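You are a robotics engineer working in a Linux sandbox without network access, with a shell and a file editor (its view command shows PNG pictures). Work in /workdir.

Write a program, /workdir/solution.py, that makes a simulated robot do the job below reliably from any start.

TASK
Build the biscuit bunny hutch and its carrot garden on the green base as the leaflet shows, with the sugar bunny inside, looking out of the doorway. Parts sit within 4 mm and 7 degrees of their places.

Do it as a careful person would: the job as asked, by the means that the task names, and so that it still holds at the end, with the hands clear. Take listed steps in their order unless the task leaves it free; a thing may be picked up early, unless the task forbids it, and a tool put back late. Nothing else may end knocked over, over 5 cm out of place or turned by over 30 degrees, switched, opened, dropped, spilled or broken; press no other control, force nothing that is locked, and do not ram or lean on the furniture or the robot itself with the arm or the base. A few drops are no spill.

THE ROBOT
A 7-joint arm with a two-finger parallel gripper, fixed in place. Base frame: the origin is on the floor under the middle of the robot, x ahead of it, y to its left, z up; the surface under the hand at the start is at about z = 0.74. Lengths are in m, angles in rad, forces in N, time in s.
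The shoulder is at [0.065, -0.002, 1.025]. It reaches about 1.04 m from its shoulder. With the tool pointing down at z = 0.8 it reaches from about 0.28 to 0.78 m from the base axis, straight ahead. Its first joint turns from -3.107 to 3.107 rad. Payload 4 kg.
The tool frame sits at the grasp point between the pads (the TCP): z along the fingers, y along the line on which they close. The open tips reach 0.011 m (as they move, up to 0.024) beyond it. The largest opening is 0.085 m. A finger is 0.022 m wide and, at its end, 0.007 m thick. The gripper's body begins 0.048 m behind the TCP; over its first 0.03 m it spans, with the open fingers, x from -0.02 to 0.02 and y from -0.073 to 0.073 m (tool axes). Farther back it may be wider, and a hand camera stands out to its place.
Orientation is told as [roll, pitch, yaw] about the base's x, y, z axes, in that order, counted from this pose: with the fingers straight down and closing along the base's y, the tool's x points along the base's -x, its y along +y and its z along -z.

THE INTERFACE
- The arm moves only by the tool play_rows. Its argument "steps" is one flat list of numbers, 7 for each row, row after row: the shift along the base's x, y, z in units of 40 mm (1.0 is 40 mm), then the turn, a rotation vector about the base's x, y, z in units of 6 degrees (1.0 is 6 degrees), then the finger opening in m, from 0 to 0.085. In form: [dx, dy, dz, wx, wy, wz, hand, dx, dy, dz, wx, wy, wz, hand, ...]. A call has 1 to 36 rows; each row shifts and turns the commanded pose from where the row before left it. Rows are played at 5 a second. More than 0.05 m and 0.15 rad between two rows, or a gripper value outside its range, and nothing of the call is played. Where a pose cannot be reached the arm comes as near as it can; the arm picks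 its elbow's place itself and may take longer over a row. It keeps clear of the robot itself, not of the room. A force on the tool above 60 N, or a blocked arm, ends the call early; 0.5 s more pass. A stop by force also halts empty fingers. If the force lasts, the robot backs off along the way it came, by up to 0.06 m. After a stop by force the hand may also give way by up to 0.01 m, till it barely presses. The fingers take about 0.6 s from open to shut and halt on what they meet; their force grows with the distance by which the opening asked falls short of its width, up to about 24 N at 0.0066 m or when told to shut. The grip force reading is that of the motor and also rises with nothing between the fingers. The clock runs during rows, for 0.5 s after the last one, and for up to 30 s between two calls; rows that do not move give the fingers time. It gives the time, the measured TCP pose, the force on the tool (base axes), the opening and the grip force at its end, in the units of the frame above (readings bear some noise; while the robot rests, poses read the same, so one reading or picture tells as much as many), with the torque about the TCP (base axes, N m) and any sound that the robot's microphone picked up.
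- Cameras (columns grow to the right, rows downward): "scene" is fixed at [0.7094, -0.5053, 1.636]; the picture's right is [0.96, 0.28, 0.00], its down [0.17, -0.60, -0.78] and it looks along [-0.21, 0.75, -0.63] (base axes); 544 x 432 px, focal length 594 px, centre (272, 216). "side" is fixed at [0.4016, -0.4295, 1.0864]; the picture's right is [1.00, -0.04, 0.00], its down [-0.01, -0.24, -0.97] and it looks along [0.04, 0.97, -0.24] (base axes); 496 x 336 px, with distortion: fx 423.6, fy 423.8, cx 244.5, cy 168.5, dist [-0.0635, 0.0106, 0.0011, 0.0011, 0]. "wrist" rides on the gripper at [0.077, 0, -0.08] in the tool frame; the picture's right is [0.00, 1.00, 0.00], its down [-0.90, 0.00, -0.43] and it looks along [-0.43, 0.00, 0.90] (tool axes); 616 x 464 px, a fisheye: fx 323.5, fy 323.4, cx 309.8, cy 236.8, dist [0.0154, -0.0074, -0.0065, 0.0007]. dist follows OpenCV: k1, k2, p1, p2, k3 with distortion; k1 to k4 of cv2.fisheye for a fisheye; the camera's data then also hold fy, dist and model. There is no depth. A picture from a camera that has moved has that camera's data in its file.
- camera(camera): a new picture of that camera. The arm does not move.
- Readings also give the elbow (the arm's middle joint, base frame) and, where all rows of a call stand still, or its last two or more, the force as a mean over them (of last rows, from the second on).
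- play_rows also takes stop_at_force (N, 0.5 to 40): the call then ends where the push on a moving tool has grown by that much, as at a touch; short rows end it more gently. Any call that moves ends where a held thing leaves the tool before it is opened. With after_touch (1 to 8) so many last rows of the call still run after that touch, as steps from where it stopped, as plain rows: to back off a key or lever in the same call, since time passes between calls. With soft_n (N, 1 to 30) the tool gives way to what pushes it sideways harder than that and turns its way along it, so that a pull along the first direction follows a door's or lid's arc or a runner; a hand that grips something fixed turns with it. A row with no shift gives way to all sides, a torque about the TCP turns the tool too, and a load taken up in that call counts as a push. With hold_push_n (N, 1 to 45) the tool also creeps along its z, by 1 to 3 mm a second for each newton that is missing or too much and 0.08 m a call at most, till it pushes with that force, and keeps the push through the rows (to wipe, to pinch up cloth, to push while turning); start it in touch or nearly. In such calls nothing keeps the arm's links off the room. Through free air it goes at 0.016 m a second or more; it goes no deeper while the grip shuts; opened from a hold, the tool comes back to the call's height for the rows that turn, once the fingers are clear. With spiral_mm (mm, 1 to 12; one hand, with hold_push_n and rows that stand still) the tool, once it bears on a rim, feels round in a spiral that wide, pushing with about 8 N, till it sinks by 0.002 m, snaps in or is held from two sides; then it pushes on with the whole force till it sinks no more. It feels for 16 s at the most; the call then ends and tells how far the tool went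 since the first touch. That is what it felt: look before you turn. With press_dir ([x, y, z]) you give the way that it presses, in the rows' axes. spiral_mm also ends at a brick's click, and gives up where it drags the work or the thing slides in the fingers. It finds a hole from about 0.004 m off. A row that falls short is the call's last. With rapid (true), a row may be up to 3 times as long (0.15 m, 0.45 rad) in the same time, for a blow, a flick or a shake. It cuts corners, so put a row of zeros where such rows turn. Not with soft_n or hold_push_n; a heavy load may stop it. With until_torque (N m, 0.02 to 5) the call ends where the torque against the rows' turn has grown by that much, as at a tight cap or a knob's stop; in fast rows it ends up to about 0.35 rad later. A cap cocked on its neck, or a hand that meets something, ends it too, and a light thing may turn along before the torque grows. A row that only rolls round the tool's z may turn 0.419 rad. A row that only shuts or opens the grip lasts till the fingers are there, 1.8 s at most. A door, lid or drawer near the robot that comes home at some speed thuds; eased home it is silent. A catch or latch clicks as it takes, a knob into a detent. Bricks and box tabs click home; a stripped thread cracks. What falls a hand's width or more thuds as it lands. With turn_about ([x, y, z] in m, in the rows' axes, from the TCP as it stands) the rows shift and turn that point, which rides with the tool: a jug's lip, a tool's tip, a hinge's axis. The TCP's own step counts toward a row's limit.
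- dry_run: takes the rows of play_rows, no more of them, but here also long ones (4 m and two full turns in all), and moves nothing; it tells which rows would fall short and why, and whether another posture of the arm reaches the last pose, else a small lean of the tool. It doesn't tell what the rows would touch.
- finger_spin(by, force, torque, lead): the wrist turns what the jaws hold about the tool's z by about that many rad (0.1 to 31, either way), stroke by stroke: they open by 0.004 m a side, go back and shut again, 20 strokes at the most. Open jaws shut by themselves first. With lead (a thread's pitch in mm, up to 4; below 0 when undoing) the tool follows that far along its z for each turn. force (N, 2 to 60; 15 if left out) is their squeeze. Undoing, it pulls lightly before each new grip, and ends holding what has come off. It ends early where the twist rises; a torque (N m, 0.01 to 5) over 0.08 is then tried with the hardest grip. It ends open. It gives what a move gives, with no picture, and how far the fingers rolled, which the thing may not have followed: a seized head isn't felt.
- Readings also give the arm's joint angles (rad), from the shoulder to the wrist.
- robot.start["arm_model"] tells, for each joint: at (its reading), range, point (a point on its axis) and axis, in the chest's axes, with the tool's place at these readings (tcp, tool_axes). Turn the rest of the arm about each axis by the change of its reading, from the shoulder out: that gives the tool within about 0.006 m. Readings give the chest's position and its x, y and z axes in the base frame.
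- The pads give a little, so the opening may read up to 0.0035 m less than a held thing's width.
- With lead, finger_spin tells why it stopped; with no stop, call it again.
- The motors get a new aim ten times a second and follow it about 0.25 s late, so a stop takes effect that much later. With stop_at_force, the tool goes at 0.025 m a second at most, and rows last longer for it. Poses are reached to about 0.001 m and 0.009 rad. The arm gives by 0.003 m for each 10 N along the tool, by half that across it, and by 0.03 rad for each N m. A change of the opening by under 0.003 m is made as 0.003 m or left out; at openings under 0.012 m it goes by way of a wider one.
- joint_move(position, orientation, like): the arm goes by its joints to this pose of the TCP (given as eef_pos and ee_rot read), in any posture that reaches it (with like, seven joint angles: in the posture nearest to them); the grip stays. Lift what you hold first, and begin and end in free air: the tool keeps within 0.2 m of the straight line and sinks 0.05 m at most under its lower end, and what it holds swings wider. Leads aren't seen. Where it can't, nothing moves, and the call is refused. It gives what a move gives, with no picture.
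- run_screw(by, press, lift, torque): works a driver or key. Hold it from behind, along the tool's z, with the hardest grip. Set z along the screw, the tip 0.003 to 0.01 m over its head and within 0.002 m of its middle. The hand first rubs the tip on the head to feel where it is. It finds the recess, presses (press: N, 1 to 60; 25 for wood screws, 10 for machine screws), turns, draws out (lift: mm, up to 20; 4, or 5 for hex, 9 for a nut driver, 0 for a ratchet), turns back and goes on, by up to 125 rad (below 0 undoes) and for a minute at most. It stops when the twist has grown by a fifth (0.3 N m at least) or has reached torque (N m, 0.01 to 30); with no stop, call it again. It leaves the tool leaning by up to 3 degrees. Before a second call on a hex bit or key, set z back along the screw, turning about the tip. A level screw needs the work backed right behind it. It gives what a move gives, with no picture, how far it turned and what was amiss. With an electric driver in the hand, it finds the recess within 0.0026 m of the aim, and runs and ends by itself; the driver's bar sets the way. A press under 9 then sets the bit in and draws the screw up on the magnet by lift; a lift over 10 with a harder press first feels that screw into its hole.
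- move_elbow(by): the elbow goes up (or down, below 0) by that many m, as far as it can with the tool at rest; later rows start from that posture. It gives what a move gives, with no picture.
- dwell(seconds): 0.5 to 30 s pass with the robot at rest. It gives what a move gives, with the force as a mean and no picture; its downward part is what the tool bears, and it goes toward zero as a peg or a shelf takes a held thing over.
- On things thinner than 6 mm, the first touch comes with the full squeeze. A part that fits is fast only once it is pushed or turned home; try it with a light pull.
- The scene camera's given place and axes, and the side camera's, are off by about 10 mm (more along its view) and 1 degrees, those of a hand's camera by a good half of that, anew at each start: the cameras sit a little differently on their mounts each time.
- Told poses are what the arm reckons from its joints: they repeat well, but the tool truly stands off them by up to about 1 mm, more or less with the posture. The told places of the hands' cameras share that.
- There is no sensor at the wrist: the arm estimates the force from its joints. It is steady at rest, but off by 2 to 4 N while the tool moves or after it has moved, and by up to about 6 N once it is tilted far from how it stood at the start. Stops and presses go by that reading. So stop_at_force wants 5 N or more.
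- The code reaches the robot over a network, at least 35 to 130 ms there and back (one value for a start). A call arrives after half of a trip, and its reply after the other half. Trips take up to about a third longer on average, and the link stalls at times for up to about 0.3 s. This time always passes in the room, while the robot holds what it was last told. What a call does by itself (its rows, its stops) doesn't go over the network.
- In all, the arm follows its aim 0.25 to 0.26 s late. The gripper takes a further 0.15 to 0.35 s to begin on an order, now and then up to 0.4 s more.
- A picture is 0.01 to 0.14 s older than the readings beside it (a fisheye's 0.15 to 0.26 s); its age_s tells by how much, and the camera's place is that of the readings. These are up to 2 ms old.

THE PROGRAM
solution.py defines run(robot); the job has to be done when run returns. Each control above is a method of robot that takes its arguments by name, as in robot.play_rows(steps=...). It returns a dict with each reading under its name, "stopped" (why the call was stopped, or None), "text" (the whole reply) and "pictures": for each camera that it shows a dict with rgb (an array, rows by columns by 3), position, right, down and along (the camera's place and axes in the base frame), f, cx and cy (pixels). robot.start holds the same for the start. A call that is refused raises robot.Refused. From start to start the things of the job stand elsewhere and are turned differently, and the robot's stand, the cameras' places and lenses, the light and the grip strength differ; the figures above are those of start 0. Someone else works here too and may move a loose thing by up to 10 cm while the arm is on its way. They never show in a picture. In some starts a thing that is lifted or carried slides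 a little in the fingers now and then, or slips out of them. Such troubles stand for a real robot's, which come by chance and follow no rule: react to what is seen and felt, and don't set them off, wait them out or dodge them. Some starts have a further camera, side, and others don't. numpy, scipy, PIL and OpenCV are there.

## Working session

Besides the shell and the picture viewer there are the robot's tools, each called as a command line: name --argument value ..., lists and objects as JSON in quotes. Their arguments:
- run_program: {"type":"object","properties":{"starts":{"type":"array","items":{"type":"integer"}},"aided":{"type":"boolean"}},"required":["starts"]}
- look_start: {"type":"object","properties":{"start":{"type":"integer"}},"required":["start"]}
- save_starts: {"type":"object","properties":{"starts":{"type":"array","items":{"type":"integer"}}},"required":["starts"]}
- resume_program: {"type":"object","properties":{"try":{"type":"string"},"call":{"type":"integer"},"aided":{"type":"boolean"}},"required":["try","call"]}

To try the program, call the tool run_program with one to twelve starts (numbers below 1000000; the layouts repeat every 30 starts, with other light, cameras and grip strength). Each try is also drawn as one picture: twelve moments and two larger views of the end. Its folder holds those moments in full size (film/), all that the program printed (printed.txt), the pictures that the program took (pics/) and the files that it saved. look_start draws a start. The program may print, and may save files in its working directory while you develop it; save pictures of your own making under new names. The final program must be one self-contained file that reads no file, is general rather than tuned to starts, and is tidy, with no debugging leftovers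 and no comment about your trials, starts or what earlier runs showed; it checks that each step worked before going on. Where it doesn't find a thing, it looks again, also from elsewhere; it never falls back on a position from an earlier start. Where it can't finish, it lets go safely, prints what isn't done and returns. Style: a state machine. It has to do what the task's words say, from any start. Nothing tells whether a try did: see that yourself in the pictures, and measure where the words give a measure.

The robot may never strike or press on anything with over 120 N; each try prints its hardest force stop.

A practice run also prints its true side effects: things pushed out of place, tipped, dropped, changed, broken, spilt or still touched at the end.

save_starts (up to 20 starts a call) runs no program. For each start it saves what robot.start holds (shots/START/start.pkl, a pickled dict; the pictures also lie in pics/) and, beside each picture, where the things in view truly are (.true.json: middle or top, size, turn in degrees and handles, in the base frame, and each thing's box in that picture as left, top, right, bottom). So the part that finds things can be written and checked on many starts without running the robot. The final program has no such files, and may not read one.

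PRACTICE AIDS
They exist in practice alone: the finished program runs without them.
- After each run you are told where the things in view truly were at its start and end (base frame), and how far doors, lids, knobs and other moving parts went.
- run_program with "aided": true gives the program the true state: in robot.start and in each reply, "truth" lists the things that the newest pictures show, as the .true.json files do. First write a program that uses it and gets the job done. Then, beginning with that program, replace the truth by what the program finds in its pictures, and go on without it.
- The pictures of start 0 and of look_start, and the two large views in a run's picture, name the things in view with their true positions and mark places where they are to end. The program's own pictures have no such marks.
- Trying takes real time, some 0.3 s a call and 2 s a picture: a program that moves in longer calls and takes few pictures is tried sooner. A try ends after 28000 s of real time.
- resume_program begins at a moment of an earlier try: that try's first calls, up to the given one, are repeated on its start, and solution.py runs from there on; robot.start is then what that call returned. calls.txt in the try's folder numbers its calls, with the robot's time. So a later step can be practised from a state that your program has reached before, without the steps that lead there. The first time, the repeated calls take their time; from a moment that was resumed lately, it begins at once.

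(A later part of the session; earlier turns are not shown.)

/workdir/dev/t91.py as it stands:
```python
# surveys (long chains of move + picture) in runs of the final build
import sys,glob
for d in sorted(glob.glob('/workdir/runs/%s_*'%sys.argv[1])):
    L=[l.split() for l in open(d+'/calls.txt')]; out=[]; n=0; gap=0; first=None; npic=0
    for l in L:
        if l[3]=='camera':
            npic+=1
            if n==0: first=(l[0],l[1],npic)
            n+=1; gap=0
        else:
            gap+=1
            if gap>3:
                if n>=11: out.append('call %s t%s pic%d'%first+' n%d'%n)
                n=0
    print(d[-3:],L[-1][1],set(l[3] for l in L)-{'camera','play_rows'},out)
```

```bash
cd /workdir && ./build.sh final && awk 'length>120' solution.py | wc -l && wc -l solution.py && md5sum solution.py && cat build.sh && cat dev/chk.py && head -c 1500 dev/end350.txt
```

```text
2472 solution.py
0
2472 solution.py
82c1686a1aa8767fc763af46df1d2a90  solution.py
#!/bin/sh
cd /workdir
if [ "$1" = final ]; then cat src/[a-y]_*.py | grep -v '#DEV$' > solution.py; else cat src/[a-y]_*.py dev/wrap.py | sed -e "s/^_LIMIT = 99/_LIMIT = ${1:-99}/" -e "s/^_DROP = {}/_DROP = dict(${2:-})/" > solution.py; fi
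python -c "import ast;ast.parse(open('/workdir/solution.py').read())" && wc -l solution.py
# true end places (mm, degrees) against the leaflet's: base, window, doorway, 2 walls, 3 fences, 4 carrots, 2 roofs, roll, bunny
exec(open('/workdir/dev/dv.py').read())
KS=[WINDOW_GABLES,DOORWAY_GABLES]+[WALLS]*2+[FENCES]*3+[CARROTS]*4+[ROOFS]*2+[ROLLS,BUNNIES]
Z=[792,792,774,774,763,763,763,767,767,767,767,835,835,849,775]
for line_ in open(sys.argv[1]):
    s,rest=line_.split(':'); rows=[list(map(float,r.split())) for r in rest.split(';')]; assert len(rows)==16,s
    B=shift(rows[0][0]*MM,rows[0][1]*MM,TABLE)@turn(z=rows[0][2]*DEG); D=[];A=[];used=set()
    for k,r,z in zip(KS,rows[1:],Z):
        c=np.array([r[0],r[1],z])*MM; pl=min((p for p in PLACES if p.kind is k),key=lambda p:length(k.centre(B@p.T)-c)); used.add(pl)
        D.append(length(k.centre(B@pl.T)-c)/MM)
        want=rows[0][2]+(90 if abs(pl.T[1,0])>.9 and k is not ROLLS else 0); per=360 if k is BUNNIES else 180
        A.append(0 if k is CARROTS else abs((r[2]-want+per/2)%per-per/2))
    print(s,'places',len(used),'worst %.1f mm (%s), %.0f deg (%s)'%(max(D),KS[np.argmax(D)].name,max(A),KS[np.argmax(A)].name))
350:695 180 -90;732 241 -90;658 241 90;695 201 180;694 279 -180;644 117 -90;694 68 0;745 118 -90;676 100;676 141;713 141;714 99;694 210 -90;693 271 -90;693 241 -90;690 240 -89
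351:444 464 -49;433 534 -49;377 486 -49;431 480 -140;379 538 -139;523 450 131;448 384 131;518 380 -140;457 421;481 391;511 415;485 446;384 532 -49;425 486 -49;404 509 131;402 505 -50
352:433 477 -48;421 546 131;365 497 -48;419 492 -138;368 551 -138;508 394 -138;438 397 132;512 463 132;445 435;473 405;474 459;501 430;413 499 -49;374 545 -49;393 522 -49;389 519 -47
353:455 518 -46;440 588 -46;387 535 134;441 532 44;387 589 -136;462 438 134;532 436 -136;534 507 134;524 472;497 447;497 502;469 475;434 539 -45;391 582 135;413 561 -45;410 558 -44
354:423 471 -46;409 540 133;355 489 133;409 486 -136;355 542 -136;501 390 -136;431 391 134;503 461 134;465 455;466 400;438 429;493 426;361 536 -47;403 492 133;382 514 133;379 511 -45
355:420 493 -43;402 560 137;352 507 -43;405 507 -133;348 560 -133;432 414 137;500 487 137;502 416 -133;466 423;436 452;491 451;462 479;399 513 137;354 554 137;376 533 137;373 529 -42
356:478 496 -49;467 564 -49;411 517 -49;464 512 -139;414 571 -139;551 410 -139;481 415 131;556 481 131;491 453;519 478;516 422;545 447;419 563 130;458 517 130;438 540 130;435 538 -49
357:350 549 -48;337 618 -48;282 569 -48;336 565 43;282 622 -137;424 466 -138;354 471 132;429 536 132;390 532;390 477;363 507;418 503;330 571 -48;290 617 132;309 593 -48;307 591 -49
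358:307 589 -43;289 656 -44;238 603 136;292 604
```

run_program --starts '[360,361,362,363,364,365,366,367,368,369]' --aided false

```text
start 360: the program ran to its end; ended at 971 s after 511 calls; force stops 0; side effects: none; picture: runs/060_start360/film.png
truly, at the start (base frame, m): garden base middle [0.47, 0.513, 0.748], turned -45.0 degrees; window gable middle [0.318, 0.679, 0.792], turned -41.0 degrees; doorway gable middle [0.285, 0.641, 0.792], turned -41.0 degrees; biscuit wall middle [0.252, 0.603, 0.774], turned -41.0 degrees; biscuit wall middle [0.219, 0.566, 0.774], turned -41.0 degrees; sugar fence middle [0.661, 0.378, 0.763], turned -45.0 degrees; sugar fence middle [0.634, 0.351, 0.763], turned -45.0 degrees; sugar fence middle [0.607, 0.325, 0.763], turned -45.0 degrees; marzipan carrot middle [0.563, 0.385, 0.763], turned -120.0 degrees; marzipan carrot middle [0.768, 0.367, 0.763], turned -140.0 degrees; marzipan carrot middle [0.426, 0.372, 0.768], turned 110.0 degrees; marzipan carrot middle [0.607, 0.193, 0.763], turned -137.0 degrees; biscuit roof middle [0.31, 0.483, 0.757], turned 139.0 degrees; biscuit roof middle [0.361, 0.416, 0.757], turned -43.0 degrees; wafer roll middle [0.519, 0.197, 0.746], turned -123.0 degrees; sugar bunny middle [0.507, 0.313, 0.761], turned 49.0 degrees
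truly, at the end (base frame, m): garden base middle [0.469, 0.512, 0.748], turned -46.0 degrees; window gable middle [0.455, 0.58, 0.792], turned -46.0 degrees; doorway gable middle [0.401, 0.529, 0.792], turned -46.0 degrees; biscuit wall middle [0.455, 0.526, 0.774], turned -136.0 degrees; biscuit wall middle [0.4, 0.581, 0.774], turned -135.0 degrees; sugar fence middle [0.477, 0.432, 0.763], turned 134.0 degrees; sugar fence middle [0.548, 0.432, 0.763], turned -135.0 degrees; sugar fence middle [0.549, 0.502, 0.763], turned 134.0 degrees; marzipan carrot middle [0.483, 0.469, 0.767], turned 59.0 degrees; marzipan carrot middle [0.512, 0.441, 0.767], turned -155.0 degrees; marzipan carrot middle [0.511, 0.495, 0.767], turned -96.0 degrees; marzipan carrot middle [0.54, 0.468, 0.767], turned -139.0 degrees; biscuit roof middle [0.449, 0.532, 0.835], turned 134.0 degrees; biscuit roof middle [0.406, 0.576, 0.835], turned 134.0 degrees; wafer roll middle [0.427, 0.553, 0.849], turned -46.0 degrees; sugar bunny middle [0.424, 0.55, 0.775], turned -46.0 degrees
The hutch and its garden are built.

start 361: the program ran to its end; ended at 911 s after 517 calls; force stops 0; side effects: none; picture: runs/060_start361/film.png
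truly, at the start (base frame, m): garden base middle [0.4, 0.583, 0.748], turned -45.0 degrees; window gable middle [0.227, 0.79, 0.792], turned -38.0 degrees; doorway gable middle [0.196, 0.751, 0.792], turned -38.0 degrees; biscuit wall middle [0.165, 0.712, 0.774], turned -38.0 degrees; biscuit wall middle [0.133, 0.672, 0.774], turned -38.0 degrees; sugar fence middle [0.603, 0.452, 0.763], turned -50.0 degrees; sugar fence middle [0.574, 0.427, 0.763], turned -50.0 degrees; sugar fence middle [0.545, 0.403, 0.763], turned -50.0 degrees; marzipan carrot middle [0.422, 0.269, 0.763], turned 128.0 degrees; marzipan carrot middle [0.384, 0.442, 0.768], turned 1.0 degrees; marzipan carrot middle [0.664, 0.353, 0.763], turned 166.0 degrees; marzipan carrot middle [0.611, 0.298, 0.763], turned 29.0 degrees; biscuit roof middle [0.188, 0.523, 0.757], turned -127.0 degrees; biscuit roof middle [0.283, 0.488, 0.757], turned -45.0 degrees; wafer roll middle [0.292, 0.369, 0.746], turned 59.0 degrees; sugar bunny middle [0.091, 0.625, 0.765], turned 118.0 degrees
truly, at the end (base frame, m): garden base middle [0.4, 0.583, 0.748], turned -45.0 degrees; window gable middle [0.382, 0.652, 0.792], turned -45.0 degrees; doorway gable middle [0.332, 0.6, 0.792], turned -44.0 degrees; biscuit wall middle [0.385, 0.597, 0.774], turned 45.0 degrees; biscuit wall middle [0.329, 0.652, 0.774], turned -135.0 degrees; sugar fence middle [0.48, 0.504, 0.763], turned -135.0 degrees; sugar fence middle [0.408, 0.505, 0.763], turned -45.0 degrees; sugar fence middle [0.479, 0.574, 0.763], turned -45.0 degrees; marzipan carrot middle [0.414, 0.54, 0.767], turned -123.0 degrees; marzipan carrot middle [0.441, 0.568, 0.767], turned 165.0 degrees; marzipan carrot middle [0.444, 0.513, 0.767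], turned -149.0 degrees; marzipan carrot middle [0.47, 0.54, 0.767], turned 29.0 degrees; biscuit roof middle [0.335, 0.647, 0.835], turned -44.0 degrees; biscuit roof middle [0.379, 0.605, 0.835], turned 136.0 degrees; wafer roll middle [0.357, 0.625, 0.849], turned 136.0 degrees; sugar bunny middle [0.354, 0.62, 0.775], turned -44.0 degrees
The hutch and its garden are built.

start 362: the program ran to its end; ended at 3103 s after 1086 calls; force stops 0; side effects: none; picture: runs/060_start362/film.png
truly, at the start (base frame, m): garden base middle [0.47, 0.513, 0.748], turned -45.0 degrees; window gable middle [0.328, 0.689, 0.792], turned -53.0 degrees; doorway gable middle [0.288, 0.659, 0.792], turned -53.0 degrees; biscuit wall middle [0.248, 0.628, 0.774], turned -53.0 degrees; biscuit wall middle [0.209, 0.598, 0.774], turned -53.0 degrees; sugar fence middle [0.684, 0.375, 0.763], turned -48.0 degrees; sugar fence middle [0.655, 0.349, 0.763], turned -48.0 degrees; sugar fence middle [0.627, 0.324, 0.763], turned -48.0 degrees; marzipan carrot middle [0.474, 0.354, 0.768], turned 148.0 degrees; marzipan carrot middle [0.622, 0.237, 0.763], turned 48.0 degrees; marzipan carrot middle [0.479, 0.294, 0.763], turned 150.0 degrees; marzipan carrot middle [0.756, 0.34, 0.747], turned -150.0 degrees; biscuit roof middle [0.293, 0.477, 0.757], turned -45.0 degrees; biscuit roof middle [0.354, 0.417, 0.757], turned -45.0 degrees; wafer roll middle [0.502, 0.201, 0.746], turned 93.0 degrees; sugar bunny middle [0.407, 0.296, 0.77], turned -33.0 degrees
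truly, at the end (base frame, m): garden base middle [0.47, 0.513, 0.748], turned -45.0 degrees; window gable middle [0.43, 0.558, 0.777], turned 127.0 degrees; doorway gable middle [0.288, 0.659, 0.792], turned -53.0 degrees; biscuit wall middle [0.248, 0.628, 0.774], turned -53.0 degrees; biscuit wall middle [0.209, 0.598, 0.774], turned -53.0 degrees; sugar fence middle [0.684, 0.375, 0.763], turned -48.0 degrees; sugar fence middle [0.655, 0.349, 0.763], turned -48.0 degrees; sugar fence middle [0.627, 0.324, 0.763], turned -48.0 degrees; marzipan carrot middle [0.474, 0.354, 0.768], turned 148.0 degrees; marzipan carrot middle [0.622, 0.237, 0.763], turned 48.0 degrees; marzipan carrot middle [0.479, 0.294, 0.763], turned 150.0 degrees; marzipan carrot middle [0.756, 0.34, 0.747], turned -150.0 degrees; biscuit roof middle [0.293, 0.477, 0.757], turned -45.0 degrees; biscuit roof middle [0.354, 0.417, 0.757], turned -45.0 degrees; wafer roll middle [0.502, 0.201, 0.746], turned 93.0 degrees; sugar bunny middle [0.397, 0.536, 0.767], turned -55.0 degrees
The fingers have crushed the window gable to 3.6 mm; it may be broken.
Giving up: the sugar bunny cannot be taken.
Not in place: the bunny, the window gable, a side wall, a side wall, the doorway gable, a roof, a roof, the wafer roll, a carrot, a carrot, a carrot, a carrot, a fence, a fence, a fence

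start 363: the program ran to its end; ended at 917 s after 477 calls; force stops 0; side effects: none; picture: runs/060_start363/film.png
truly, at the start (base frame, m): garden base middle [0.4, 0.513, 0.748], turned -45.0 degrees; window gable middle [0.241, 0.659, 0.792], turned -49.0 degrees; doorway gable middle [0.204, 0.626, 0.792], turned -49.0 degrees; biscuit wall middle [0.166, 0.593, 0.774], turned -49.0 degrees; biscuit wall middle [0.128, 0.56, 0.774], turned -49.0 degrees; sugar fence middle [0.59, 0.378, 0.763], turned -45.0 degrees; sugar fence middle [0.564, 0.351, 0.763], turned -45.0 degrees; sugar fence middle [0.537, 0.325, 0.763], turned -45.0 degrees; marzipan carrot middle [0.662, 0.251, 0.763], turned -100.0 degrees; marzipan carrot middle [0.678, 0.34, 0.763], turned 159.0 degrees; marzipan carrot middle [0.302, 0.286, 0.763], turned -171.0 degrees; marzipan carrot middle [0.521, 0.42, 0.763], turned 129.0 degrees; biscuit roof middle [0.227, 0.473, 0.757], turned -45.0 degrees; biscuit roof middle [0.324, 0.401, 0.757], turned 76.0 degrees; wafer roll middle [0.381, 0.257, 0.749], turned 32.0 degrees; sugar bunny middle [0.451, 0.175, 0.765], turned -24.0 degrees
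truly, at the end (base frame, m): garden base middle [0.399, 0.512, 0.748], turned -45.0 degrees; window gable middle [0.383, 0.58, 0.792], turned -46.0 degrees; doorway gable middle [0.33, 0.529, 0.792], turned -46.0 degrees; biscuit wall middle [0.384, 0.527, 0.774], turned -135.0 degrees; biscuit wall middle [0.329, 0.582, 0.774], turned -136.0 degrees; sugar fence middle [0.407, 0.434, 0.763], turned 135.0 degrees; sugar fence middle [0.478, 0.432, 0.763], turned -135.0 degrees; sugar fence middle [0.479, 0.503, 0.763], turned 135.0 degrees; marzipan carrot middle [0.469, 0.468, 0.767], turned -99.0 degrees; marzipan carrot middle [0.442, 0.442, 0.767], turned -156.0 degrees; marzipan carrot middle [0.414, 0.47, 0.767], turned -22.0 degrees; marzipan carrot middle [0.441, 0.496, 0.767], turned -81.0 degrees; biscuit roof middle [0.336, 0.577, 0.835], turned -46.0 degrees; biscuit roof middle [0.377, 0.532, 0.835], turned 134.0 degrees; wafer roll middle [0.356, 0.554, 0.849], turned 134.0 degrees; sugar bunny middle [0.355, 0.551, 0.775], turned -48.0 degrees
The hutch and its garden are built.

start 364: the program ran to its end; ended at 807 s after 434 calls; force stops 0; side effects: none; picture: runs/060_start364/film.png
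truly, at the start (base frame, m): garden base middle [0.506, 0.477, 0.748], turned -45.0 degrees; window gable middle [0.346, 0.654, 0.792], turned -54.0 degrees; doorway gable middle [0.306, 0.624, 0.792], turned -54.0 degrees; biscuit wall middle [0.266, 0.595, 0.774], turned -54.0 degrees; biscuit wall middle [0.226, 0.565, 0.774], turned -54.0 degrees; sugar fence middle [0.697, 0.343, 0.763], turned -45.0 degrees; sugar fence middle [0.67, 0.316, 0.763], turned -45.0 degrees; sugar fence middle [0.643, 0.289, 0.763], turned -45.0 degrees; marzipan carrot middle [0.799, 0.345, 0.763], turned -36.0 degrees; marzipan carrot middle [0.569, 0.314, 0.763], turned -5.0 degrees; marzipan carrot middle [0.42, 0.344, 0.768], turned -49.0 degrees; marzipan carrot middle [0.804, 0.243, 0.763], turned -87.0 degrees; biscuit roof middle [0.336, 0.455, 0.757], turned -47.0 degrees; biscuit roof middle [0.394, 0.393, 0.757], turned -47.0 degrees; wafer roll middle [0.36, 0.302, 0.746], turned -144.0 degrees; sugar bunny middle [0.482, 0.214, 0.765], turned 71.0 degrees
truly, at the end (base frame, m): garden base middle [0.505, 0.477, 0.748], turned -45.0 degrees; window gable middle [0.49, 0.546, 0.792], turned 135.0 degrees; doorway gable middle [0.438, 0.493, 0.792], turned 135.0 degrees; biscuit wall middle [0.49, 0.492, 0.774], turned -135.0 degrees; biscuit wall middle [0.436, 0.548, 0.774], turned 45.0 degrees; sugar fence middle [0.513, 0.399, 0.763], turned 135.0 degrees; sugar fence middle [0.584, 0.397, 0.763], turned -135.0 degrees; sugar fence middle [0.585, 0.468, 0.763], turned 135.0 degrees; marzipan carrot middle [0.549, 0.407, 0.767], turned -5.0 degrees; marzipan carrot middle [0.547, 0.462, 0.767], turned 161.0 degrees; marzipan carrot middle [0.52, 0.436,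 0.767], turned 131.0 degrees; marzipan carrot middle [0.575, 0.435, 0.767], turned -161.0 degrees; biscuit roof middle [0.485, 0.498, 0.835], turned 135.0 degrees; biscuit roof middle [0.441, 0.54, 0.835], turned 135.0 degrees; wafer roll middle [0.463, 0.518, 0.849], turned -45.0 degrees; sugar bunny middle [0.459, 0.517, 0.775], turned -44.0 degrees
The hutch and its garden are built.

start 365: the program ran to its end; ended at 884 s after 472 calls; force stops 0; side effects: none; picture: runs/060_start365/film.png
truly, at the start (base frame, m): garden base middle [0.377, 0.517, 0.748], turned -45.0 degrees; window gable middle [0.201, 0.696, 0.792], turned -47.0 degrees; doorway gable middle [0.165, 0.662, 0.792], turned -47.0 degrees; biscuit wall middle [0.128, 0.628, 0.774], turned -47.0 degrees; biscuit wall middle [0.091, 0.594, 0.774], turned -47.0 degrees; sugar fence middle [0.566, 0.378, 0.763], turned -40.0 degrees; sugar fence middle [0.542, 0.349, 0.763], turned -40.0 degrees; sugar fence middle [0.518, 0.319, 0.763], turned -40.0 degrees; marzipan carrot middle [0.533, 0.178, 0.763], turned 58.0 degrees; marzipan carrot middle [0.661, 0.326, 0.763], turned -60.0 degrees; marzipan carrot middle [0.7, 0.434, 0.763], turned 84.0 degrees; marzipan carrot middle [0.328, 0.257, 0.763], turned -7.0 degrees; biscuit roof middle [0.223, 0.477, 0.757], turned -45.0 degrees; biscuit roof middle [0.283, 0.417, 0.757], turned -45.0 degrees; wafer roll middle [0.33, 0.37, 0.751], turned -45.0 degrees; sugar bunny middle [0.395, 0.223, 0.765], turned 161.0 degrees
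truly, at the end (base frame, m): garden base middle [0.377, 0.517, 0.748], turned -45.0 degrees; window gable middle [0.361, 0.587, 0.792], turned -46.0 degrees; doorway gable middle [0.307, 0.534, 0.792], turned -46.0 degrees; biscuit wall middle [0.362, 0.532, 0.774], turned -135.0 degrees; biscuit wall middle [0.307, 0.587, 0.774], turned -135.0 degrees; sugar fence middle [0.455, 0.436, 0.763], turned -135.0 degrees; sugar fence middle [0.385, 0.437, 0.763], turned 135.0 degrees; sugar fence middle [0.457, 0.508, 0.763], turned 135.0 degrees; marzipan carrot middle [0.446, 0.473, 0.767], turned 58.0 degrees; marzipan carrot middle [0.392, 0.474, 0.767], turned 120.0 degrees; marzipan carrot middle [0.419, 0.446, 0.767], turned 84.0 degrees; marzipan carrot middle [0.418, 0.501, 0.767], turned 144.0 degrees; biscuit roof middle [0.313, 0.582, 0.835], turned 134.0 degrees; biscuit roof middle [0.355, 0.538, 0.835], turned 134.0 degrees; wafer roll middle [0.334, 0.561, 0.849], turned -46.0 degrees; sugar bunny middle [0.331, 0.556, 0.775], turned -45.0 degrees
The hutch and its garden are built.

start 366: the program ran to its end; ended at 868 s after 452 calls; force stops 0; side effects: none; picture: runs/060_start366/film.png
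truly, at the start (base frame, m): garden base middle [0.475, 0.499, 0.748], turned -40.0 degrees; window gable middle [0.33, 0.696, 0.792], turned -52.0 degrees; doorway gable middle [0.291, 0.665, 0.792], turned -52.0 degrees; biscuit wall middle [0.251, 0.635, 0.774], turned -52.0 degrees; biscuit wall middle [0.211, 0.604, 0.774], turned -52.0 degrees; sugar fence middle [0.661, 0.378, 0.763], turned -45.0 degrees; sugar fence middle [0.634, 0.351, 0.763], turned -45.0 degrees; sugar fence middle [0.607, 0.325, 0.763], turned -45.0 degrees; marzipan carrot middle [0.472, 0.226, 0.763], turned -180.0 degrees; marzipan carrot middle [0.674, 0.303, 0.763], turned -90.0 degrees; marzipan carrot middle [0.436, 0.354, 0.768], turned -118.0 degrees; marzipan carrot middle [0.635, 0.223, 0.763], turned -153.0 degrees; biscuit roof middle [0.293, 0.477, 0.757], turned -45.0 degrees; biscuit roof middle [0.331, 0.39, 0.757], turned -68.0 degrees; wafer roll middle [0.383, 0.289, 0.749], turned 18.0 degrees; sugar bunny middle [0.183, 0.512, 0.765], turned 28.0 degrees
truly, at the end (base frame, m): garden base middle [0.474, 0.498, 0.748], turned -41.0 degrees; window gable middle [0.452, 0.566, 0.792], turned 139.0 degrees; doorway gable middle [0.403, 0.509, 0.792], turned 139.0 degrees; biscuit wall middle [0.457, 0.511, 0.774], turned 49.0 degrees; biscuit wall middle [0.398, 0.562, 0.774], turned 49.0 degrees; sugar fence middle [0.488, 0.419, 0.763], turned -41.0 degrees; sugar fence middle [0.558, 0.424, 0.763], turned -130.0 degrees; sugar fence middle [0.553, 0.494, 0.763], turned 139.0 degrees; marzipan carrot middle [0.522, 0.431, 0.767], turned -45.0 degrees; marzipan carrot middle [0.547, 0.459, 0.767], turned -90.0 degrees; marzipan carrot middle [0.491, 0.457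, 0.767], turned 63.0 degrees; marzipan carrot middle [0.516, 0.485, 0.767], turned -3.0 degrees; biscuit roof middle [0.405, 0.558, 0.835], turned 139.0 degrees; biscuit roof middle [0.451, 0.518, 0.835], turned 139.0 degrees; wafer roll middle [0.427, 0.536, 0.849], turned 139.0 degrees; sugar bunny middle [0.425, 0.533, 0.775], turned -39.0 degrees
The hutch and its garden are built.

start 367: the program ran to its end; ended at 933 s after 477 calls; force stops 0; side effects: none; picture: runs/060_start367/film.png
truly, at the start (base frame, m): garden base middle [0.416, 0.494, 0.748], turned -46.0 degrees; window gable middle [0.251, 0.668, 0.792], turned -52.0 degrees; doorway gable middle [0.212, 0.637, 0.792], turned -52.0 degrees; biscuit wall middle [0.172, 0.606, 0.774], turned -52.0 degrees; biscuit wall middle [0.133, 0.575, 0.774], turned -52.0 degrees; sugar fence middle [0.623, 0.316, 0.763], turned -46.0 degrees; sugar fence middle [0.595, 0.29, 0.763], turned -46.0 degrees; sugar fence middle [0.568, 0.264, 0.763], turned -46.0 degrees; marzipan carrot middle [0.648, 0.197, 0.763], turned 17.0 degrees; marzipan carrot middle [0.692, 0.202, 0.763], turned -115.0 degrees; marzipan carrot middle [0.619, 0.164, 0.763], turned 73.0 degrees; marzipan carrot middle [0.512, 0.297, 0.763], turned 176.0 degrees; biscuit roof middle [0.249, 0.433, 0.757], turned -44.0 degrees; biscuit roof middle [0.31, 0.374, 0.757], turned -44.0 degrees; wafer roll middle [0.355, 0.311, 0.751], turned -43.0 degrees; sugar bunny middle [0.472, 0.266, 0.758], turned -107.0 degrees
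truly, at the end (base frame, m): garden base middle [0.416, 0.493, 0.748], turned -46.0 degrees; window gable middle [0.401, 0.563, 0.792], turned 134.0 degrees; doorway gable middle [0.348, 0.511, 0.792], turned 134.0 degrees; biscuit wall middle [0.401, 0.508, 0.774], turned -137.0 degrees; biscuit wall middle [0.347, 0.564, 0.774], turned -136.0 degrees; sugar fence middle [0.422, 0.413, 0.763], turned 134.0 degrees; sugar fence middle [0.492, 0.412, 0.763], turned -137.0 degrees; sugar fence middle [0.495, 0.483, 0.763], turned 133.0 degrees; marzipan carrot middle [0.458, 0.422, 0.767], turned 63.0 degrees; marzipan carrot middle [0.43, 0.451, 0.767], turned 64.0 degrees; marzipan carrot middle [0.485, 0.449, 0.767], turned -47.0 degrees; marzipan carrot middle [0.457, 0.477, 0.767], turned -18.0 degrees; biscuit roof middle [0.395, 0.515, 0.835], turned -46.0 degrees; biscuit roof middle [0.353, 0.559, 0.835], turned -46.0 degrees; wafer roll middle [0.373, 0.536, 0.849], turned -46.0 degrees; sugar bunny middle [0.371, 0.534, 0.775], turned -47.0 degrees
The hutch and its garden are built.

start 368: the program ran to its end; ended at 776 s after 431 calls; force stops 0; side effects: none; picture: runs/060_start368/film.png
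truly, at the start (base frame, m): garden base middle [0.545, 0.23, 0.748], turned -90.0 degrees; window gable middle [0.569, 0.474, 0.792], turned -86.0 degrees; doorway gable middle [0.519, 0.471, 0.792], turned -86.0 degrees; biscuit wall middle [0.469, 0.468, 0.774], turned -86.0 degrees; biscuit wall middle [0.419, 0.465, 0.774], turned -86.0 degrees; sugar fence middle [0.585, 0.0, 0.763], turned -90.0 degrees; sugar fence middle [0.547, 0.0, 0.763], turned -90.0 degrees; sugar fence middle [0.509, 0.0, 0.763], turned -90.0 degrees; marzipan carrot middle [0.388, 0.16, 0.768], turned -117.0 degrees; marzipan carrot middle [0.499, -0.107, 0.763], turned 164.0 degrees; marzipan carrot middle [0.484, 0.081, 0.763], turned 171.0 degrees; marzipan carrot middle [0.355, 0.005, 0.763], turned -16.0 degrees; biscuit roof middle [0.395, 0.337, 0.757], turned -62.0 degrees; biscuit roof middle [0.382, 0.243, 0.757], turned -89.0 degrees; wafer roll middle [0.363, 0.461, 0.746], turned -177.0 degrees; sugar bunny middle [0.699, -0.072, 0.765], turned -76.0 degrees
truly, at the end (base frame, m): garden base middle [0.545, 0.23, 0.748], turned -90.0 degrees; window gable middle [0.582, 0.289, 0.792], turned -90.0 degrees; doorway gable middle [0.508, 0.289, 0.792], turned -90.0 degrees; biscuit wall middle [0.546, 0.251, 0.774], turned -180.0 degrees; biscuit wall middle [0.544, 0.329, 0.774], turned -180.0 degrees; sugar fence middle [0.544, 0.118, 0.763], turned -180.0 degrees; sugar fence middle [0.495, 0.168, 0.763], turned 90.0 degrees; sugar fence middle [0.595, 0.168, 0.763], turned 90.0 degrees; marzipan carrot middle [0.525, 0.191, 0.767], turned 64.0 degrees; marzipan carrot middle [0.563, 0.149, 0.767], turned 165.0 degrees; marzipan carrot middle [0.563, 0.189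, 0.767], turned -25.0 degrees; marzipan carrot middle [0.526, 0.149, 0.767], turned 15.0 degrees; biscuit roof middle [0.545, 0.32, 0.835], turned -90.0 degrees; biscuit roof middle [0.545, 0.259, 0.835], turned -90.0 degrees; wafer roll middle [0.542, 0.289, 0.849], turned 90.0 degrees; sugar bunny middle [0.539, 0.29, 0.775], turned -89.0 degrees
The hutch and its garden are built.

start 369: the program ran to its end; ended at 1210 s after 595 calls; force stops 0; side effects: none; picture: runs/060_start369/film.png
truly, at the start (base frame, m): garden base middle [0.434, 0.554, 0.748], turned -45.0 degrees; window gable middle [0.278, 0.728, 0.792], turned -55.0 degrees; doorway gable middle [0.238, 0.699, 0.792], turned -55.0 degrees; biscuit wall middle [0.197, 0.67, 0.774], turned -55.0 degrees; biscuit wall middle [0.156, 0.641, 0.774], turned -55.0 degrees; sugar fence middle [0.615, 0.406, 0.763], turned -50.0 degrees; sugar fence middle [0.586, 0.381, 0.763], turned -50.0 degrees; sugar fence middle [0.557, 0.357, 0.763], turned -50.0 degrees; marzipan carrot middle [0.432, 0.443, 0.755], turned -46.0 degrees; marzipan carrot middle [0.46, 0.231, 0.763], turned 9.0 degrees; marzipan carrot middle [0.606, 0.266, 0.763], turned 123.0 degrees; marzipan carrot middle [0.734, 0.493, 0.763], turned 122.0 degrees; biscuit roof middle [0.257, 0.54, 0.757], turned -54.0 degrees; biscuit roof middle [0.297, 0.424, 0.757], turned 102.0 degrees; wafer roll middle [0.395, 0.285, 0.746], turned 77.0 degrees; sugar bunny middle [0.436, 0.383, 0.77], turned -24.0 degrees
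truly, at the end (base frame, m): garden base middle [0.434, 0.554, 0.748], turned -45.0 degrees; window gable middle [0.418, 0.622, 0.792], turned -45.0 degrees; doorway gable middle [0.366, 0.569, 0.792], turned -45.0 degrees; biscuit wall middle [0.42, 0.569, 0.774], turned -135.0 degrees; biscuit wall middle [0.364, 0.624, 0.774], turned 45.0 degrees; sugar fence middle [0.513, 0.474, 0.763], turned -135.0 degrees; sugar fence middle [0.443, 0.474, 0.763], turned 135.0 degrees; sugar fence middle [0.513, 0.545, 0.763], turned 135.0 degrees; marzipan carrot middle [0.477, 0.539, 0.767], turned 30.0 degrees; marzipan carrot middle [0.449, 0.511, 0.767], turned -171.0 degrees; marzipan carrot middle [0.505, 0.51, 0.767], turned 122.0 degrees; marzipan carrot middle [0.477, 0.484, 0.767], turned 122.0 degrees; biscuit roof middle [0.414, 0.574, 0.835], turned 135.0 degrees; biscuit roof middle [0.371, 0.618, 0.835], turned 135.0 degrees; wafer roll middle [0.392, 0.596, 0.849], turned 135.0 degrees; sugar bunny middle [0.387, 0.592, 0.775], turned -42.0 degrees
The hutch and its garden are built.
```

View /workdir/runs/060_start362/film.png

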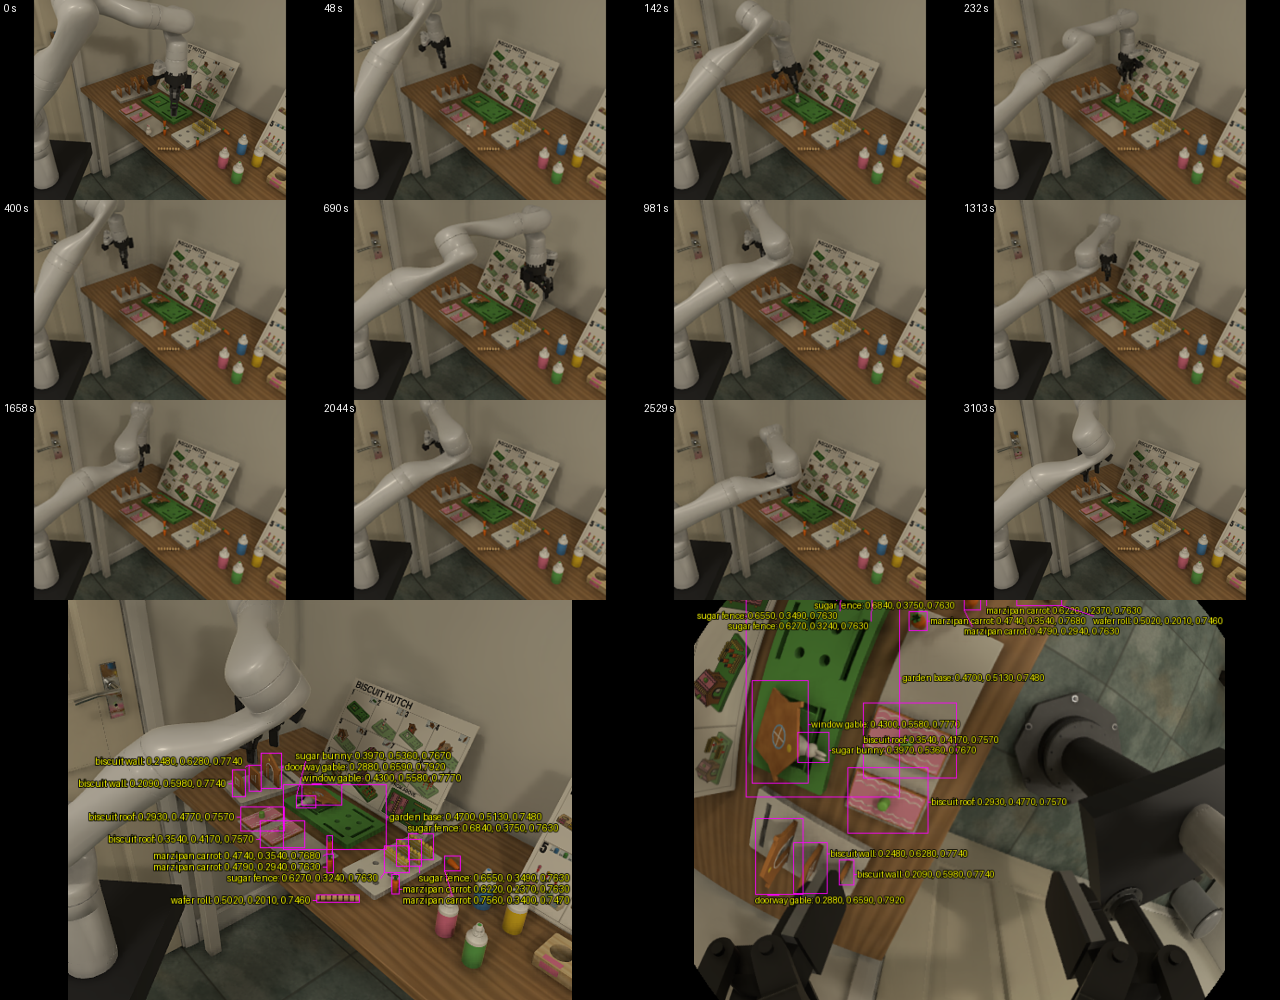

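```bash
cd /workdir && export OMP_NUM_THREADS=1 && cat > dev/end360.txt <<'E'
360:469 512 -46;455 580 -46;401 529 -46;455 526 -136;400 581 -135;477 432 134;548 432 -135;549 502 134;483 469;512 441;511 495;540 468;449 532 134;406 576 134;427 553 -46;424 550 -46
361:400 583 -45;382 652 -45;332 600 -44;385 597 45;329 652 -135;480 504 -135;408 505 -45;479 574 -45;414 540;441 568;444 513;470 540;335 647 -44;379 605 136;357 625 136;354 620 -44
363:399 512 -45;383 580 -46;330 529 -46;384 527 -135;329 582 -136;407 434 135;478 432 -135;479 503 135;469 468;442 442;414 470;441 496;336 577 -46;377 532 134;356 554 134;355 551 -48
364:505 477 -45;490 546 135;438 493 135;490 492 -135;436 548 45;513 399 135;584 397 -135;585 468 135;549 407;547 462;520 436;575 435;485 498 135;441 540 135;463 518 -45;459 517 -44
365:377 517 -45;361 587 -46;307 534 -46;362 532 -135;307 587 -135;455 436 -135;385 437 135;457 508 135;446 473;392 474;419 446;418 501;313 582 134;355 538 134;334 561 -46;331 556 -45
366:474 498 -41;452 566 139;403 509 139;457 511 49;398 562 49;488 419 -41;558 424 -130;553 494 139;522 431;547 459;491 457;516 485;405 558 139;451 518 139;427 536 139;425 533 -39
367:416 493 -46;401 563 134;348 511 134;401 508 -137;347 564 -136;422 413 134;492 412 -137;495 483 133;458 422;430 451;485 449;457 477;395 515 -46;353 559 -46;373 536 -46;371 534 -47
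368:545 230 -90;582 289 -90;508 289 -90;546 251 -180;544 329 -180;544 118 -180;495 168 90;595 168 90;525 191;563 149;563 189;526 149;545 320 -90;545 259 -90;542 289 90;539 290 -89
369:434 554 -45;418 622 -45;366 569 -45;420 569 -135;364 624 45;513 474 -135;443 474 135;513 545 135;477 539;449 511;505 510;477 484;414 574 135;371 618 135;392 596 135;387 592 -42
E
python dev/chk.py dev/end360.txt; python dev/t91.py 060; cat runs/060_start362/printed.txt; sed -n 1,130p runs/060_start362/calls.txt | cut -c1-170
```

```text
360 places 15 worst 2.4 mm (sugar bunny), 1 deg (biscuit wall)
361 places 15 worst 2.6 mm (sugar bunny), 1 deg (doorway gable)
363 places 15 worst 1.6 mm (sugar bunny), 3 deg (sugar bunny)
364 places 15 worst 1.7 mm (doorway gable), 1 deg (sugar bunny)
365 places 15 worst 2.2 mm (sugar fence), 1 deg (window gable)
366 places 15 worst 2.2 mm (wafer roll), 2 deg (sugar bunny)
367 places 15 worst 1.9 mm (sugar fence), 1 deg (biscuit wall)
368 places 15 worst 3.2 mm (wafer roll), 1 deg (sugar bunny)
369 places 15 worst 2.3 mm (sugar bunny), 3 deg (sugar bunny)
360 970.9 set() ['call 1 t0.1 pic1 n19', 'call 269 t511.0 pic63 n20']
361 910.6 set() ['call 1 t0.1 pic1 n19', 'call 326 t581.0 pic70 n18']
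362 3103.1 set() ['call 1 t0.1 pic1 n19']
363 916.9 set() ['call 1 t0.1 pic1 n38']
364 806.8 set() ['call 1 t0.1 pic1 n19']
365 883.7 set() ['call 1 t0.1 pic1 n19', 'call 350 t644.5 pic76 n20']
366 868.0 set() ['call 1 t0.1 pic1 n19']
367 933.4 set() ['call 1 t0.1 pic1 n19']
368 776.1 set() ['call 1 t0.1 pic1 n19']
369 1210.0 set() ['call 1 t0.1 pic1 n19', 'call 57 t139.4 pic21 n22', 'call 335 t707.2 pic84 n18']
The fingers have crushed the window gable to 3.6 mm; it may be broken.
Giving up: the sugar bunny cannot be taken.
Not in place: the bunny, the window gable, a side wall, a side wall, the doorway gable, a roof, a roof, the wafer roll, a carrot, a carrot, a carrot, a carrot, a fence, a fence, a fence
1 0.1 s camera
2 3.9 s play_rows
3 4.0 s camera
4 5.8 s play_rows
5 5.9 s camera
6 8.3 s play_rows
7 8.3 s camera
8 11.5 s play_rows
9 11.6 s camera
10 14.9 s play_rows
11 15.0 s camera
12 19.0 s play_rows
13 19.0 s camera
14 21.6 s play_rows
15 21.6 s camera
16 24.2 s play_rows
17 24.2 s camera
18 27.4 s play_rows
19 27.5 s camera
20 31.4 s play_rows
21 31.5 s camera
22 34.7 s play_rows
23 34.7 s camera
24 37.1 s play_rows
25 37.2 s camera
26 39.9 s play_rows
27 40.0 s camera
28 47.9 s play_rows
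29 49.5 s play_rows
30 49.6 s camera
31 83.4 s play_rows
32 83.4 s camera
33 88.3 s play_rows
34 88.3 s camera
35 93.2 s play_rows
36 93.3 s camera
37 101.4 s play_rows
38 104.6 s play_rows
39 104.6 s camera
40 111.5 s play_rows
41 112.5 s play_rows
42 113.4 s play_rows
43 116.3 s play_rows
44 117.2 s play_rows
45 118.2 s play_rows
46 119.1 s play_rows
47 120.8 s play_rows
48 122.8 s play_rows
49 125.6 s play_rows
50 125.7 s camera
51 126.7 s play_rows
52 127.6 s play_rows
53 128.5 s play_rows
54 130.7 s play_rows
55 132.6 s play_rows
56 134.0 s play_rows
57 136.3 s play_rows
58 136.4 s camera
59 142.3 s play_rows
60 144.4 s play_rows
61 144.4 s camera
62 147.6 s play_rows
63 147.6 s camera
64 150.3 s play_rows
65 158.3 s play_rows
66 161.0 s play_rows
67 161.1 s camera
68 162.1 s play_rows
69 163.0 s play_rows
70 164.0 s play_rows
71 166.3 s play_rows
72 167.2 s play_rows
73 168.2 s play_rows
74 169.1 s play_rows
75 170.8 s play_rows
76 172.8 s play_rows
77 175.0 s play_rows
78 175.0 s camera
79 176.0 s play_rows
80 177.0 s play_rows
81 177.9 s play_rows
82 180.5 s play_rows
83 182.2 s play_rows
84 183.5 s play_rows
85 183.6 s camera
86 185.7 s play_rows
87 185.8 s camera
88 194.1 s play_rows
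89 195.2 s play_rows
90 197.4 s play_rows
91 197.4 s camera
92 201.7 s play_rows
93 201.7 s camera
94 206.2 s play_rows
95 206.3 s camera
96 215.1 s play_rows
97 215.1 s camera
98 219.5 s play_rows
99 219.6 s camera
100 224.1 s play_rows
101 224.1 s camera
102 227.1 s play_rows
103 230.2 s play_rows
104 230.3 s camera
105 232.3 s play_rows
106 233.3 s play_rows
107 234.2 s play_rows
108 236.5 s play_rows
109 237.5 s play_rows
110 239.0 s play_rows
111 240.0 s play_rows
112 241.5 s play_rows
113 242.8 s play_rows
114 243.8 s play_rows
115 244.7 s play_rows
116 246.7 s play_rows
117 247.8 s play_rows
118 249.7 s play_rows
119 256.7 s play_rows
120 259.1 s play_rows
121 261.4 s play_rows
122 263.7 s play_rows
123 263.8 s camera
124 266.2 s play_rows
125 266.3 s camera
126 269.7 s play_rows
127 269.7 s camera
128 273.3 s play_rows
129 273.4 s camera
130 277.4 s play_rows
```

```bash
cd /workdir && export OMP_NUM_THREADS=1 && ls runs/060_start362 | head -20; ls runs/060_start362/pics | head -70 | tr '\n' ' '; cat dev/t92.py; wc -l src/*.py; cat dev/notes_grip.txt
```

```text
calls.txt
film
film.png
pics
printed.txt
solution.py
000_scene.json 000_scene.png 000_side.json 000_side.png 000_wrist.json 000_wrist.png 001_scene.json 001_scene.png 003_wrist.json 003_wrist.png 006_wrist.json 006_wrist.png 008_wrist.json 008_wrist.png 011_wrist.json 011_wrist.png 013_wrist.json 013_wrist.png 016_wrist.json 016_wrist.png 018_wrist.json 018_wrist.png 021_wrist.json 021_wrist.png 023_wrist.json 023_wrist.png 026_wrist.json 026_wrist.png 028_wrist.json 028_wrist.png 031_wrist.json 031_wrist.png 033_wrist.json 033_wrist.png 037_wrist.json 037_wrist.png 040_wrist.json 040_wrist.png 042_wrist.json 042_wrist.png 045_wrist.json 045_wrist.png 049_wrist.json 049_wrist.png 063_wrist.json 063_wrist.png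 072_wrist.json 072_wrist.png 076_wrist.json 076_wrist.png 078_wrist.json 078_wrist.png 084_wrist.json 084_wrist.png 096_wrist.json 096_wrist.png 1000_wrist.json 1000_wrist.png 1002_wrist.json 1002_wrist.png 1006_wrist.json 1006_wrist.png 1008_wrist.json 1008_wrist.png 1010_wrist.json 1010_wrist.png 1012_wrist.json 1012_wrist.png 1014_wrist.json 1014_wrist.png import sys,glob
from PIL import Image,ImageDraw
rows=[a.split(':') for a in sys.argv[2:]]
W=Image.new('RGB',(5*340,len(rows)*256))
for j,(run,ids) in enumerate(rows):
    d=sorted(glob.glob('/workdir/runs/*start%s'%run))[-1]
    F=sorted(glob.glob(d+'/pics/*_wrist.png'),key=lambda f:int(f.split('/')[-1].split('_')[0]))
    for i,n in enumerate(ids.split(',')):
        im=Image.open(F[int(n)-1]).convert('RGB').resize((340,256),Image.LANCZOS).point(lambda v:min(255,v*1.4))
        ImageDraw.Draw(im).text((4,4),'%s #%s'%(run,n),fill=(255,255,0)); W.paste(im,(i*340,j*256))
W.save('/workdir/view/'+sys.argv[1])
   256 src/a_geometry.py
   114 src/b_models.py
   308 src/c_vision.py
    51 src/d_search.py
   427 src/e_parts.py
   202 src/f_arm.py
   371 src/g_kit.py
   302 src/h_planner.py
   453 src/i_job.py
  2484 total
356 (run 040): doorway gable crushed at call 166 (closing 19.5 -> 2.5: gap 3.6, grip 38.9). Resume 040_start356 call 165 = fingers around intact gable.
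full squeeze seen for 19.5->4.2, 19.5->3.5, 12->2.5; light (5-7) for 5.5,5,4.5,4; medium 14 for 2.5 once. Light grip slides at 6-8 N, medium holds > 12 N.
Resume 040_start356 call 372 = fingers around fence (rigid). 10 repeats from 20: 3.0 -> 39 then 16s; 4.2 mixed; 5.0 always 36; 5.6, 6.0 light 5; (6,2.8) always 36; (9.5,3.0) always 16
048: asked 2.5/3/3.5 after a previous firm grip -> always 16; after a previous 6.2 light grip (or first grip) -> always 39; 5.7/6.0 always light 2-6
049: priming in the air does not control medium/full (pseudo-random with history)
solution.py is a PROBE again; restore with ./build.sh final
051: in-call ramp [16,13,10,7,4,4,4,4] from 20 gave 8/8 medium (7-13); all other profiles mixed, even 6.0 gave full once
052: full squeezes: ramp [16,13,10,7,4] 1/20; [12,8,4] 2/20; ramps ending 3.6: 5/20, 3.1: 9/20; 1 mm steps worse
053: it is the asked value 4.0 (not the ramp): ~9% full. Then open to 12 and close to 3.0: 42/42 medium (0.38 x strength). 4.0 then 2.5 directly: always full.
PLAN: biscuits: close 4.0 | open 12 | close 3.0 | if grip < ~10 shut fully (weak start, harmless). Verify 4.0 in other starts.
054: first touch 3.8-4.4: 12/96 full; second closing (via 12) to 3.0: 0/96 full. Implementing as v5 (Arm.pinch); v4 source saved in dev/src_v4, dev/final_v4.py
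055 (aided, partial, 8 starts): first touch at 4.1 full in 18/37 (start dependent; 250, 254 nearly always), but peak only 0.92 x strength; none broke. -> close again only if grip < 9.
056 (aided, partial; pinch stops at first hold > 9 N): 356 doorway gable ended lying on rack, gave up; 254 window gable ended 13 mm off its slot; 121, 233, 248 ok
pinch version abandoned (kept in dev/src_pinch); src is v4 again. Next: probe asked 3.5 instead of 2.5 on the gable of 356 (break? drop?)
058: asked 3.5 at full: dent to 4.0, not broken, but gable fell out mid-carry (as with 4.1 in 056). Wider targets trade break for drop -> KEEP v4 closing. solution.py = v4 again.
056_356 stuck because fit sank the flat gable 2-3 mm into the rack top (dev/t99.py) -> fix: raise lying parts onto their support
v5 in src: Scene.surfaced + crush message (grip as v4); needs new unaided tries from 360
```

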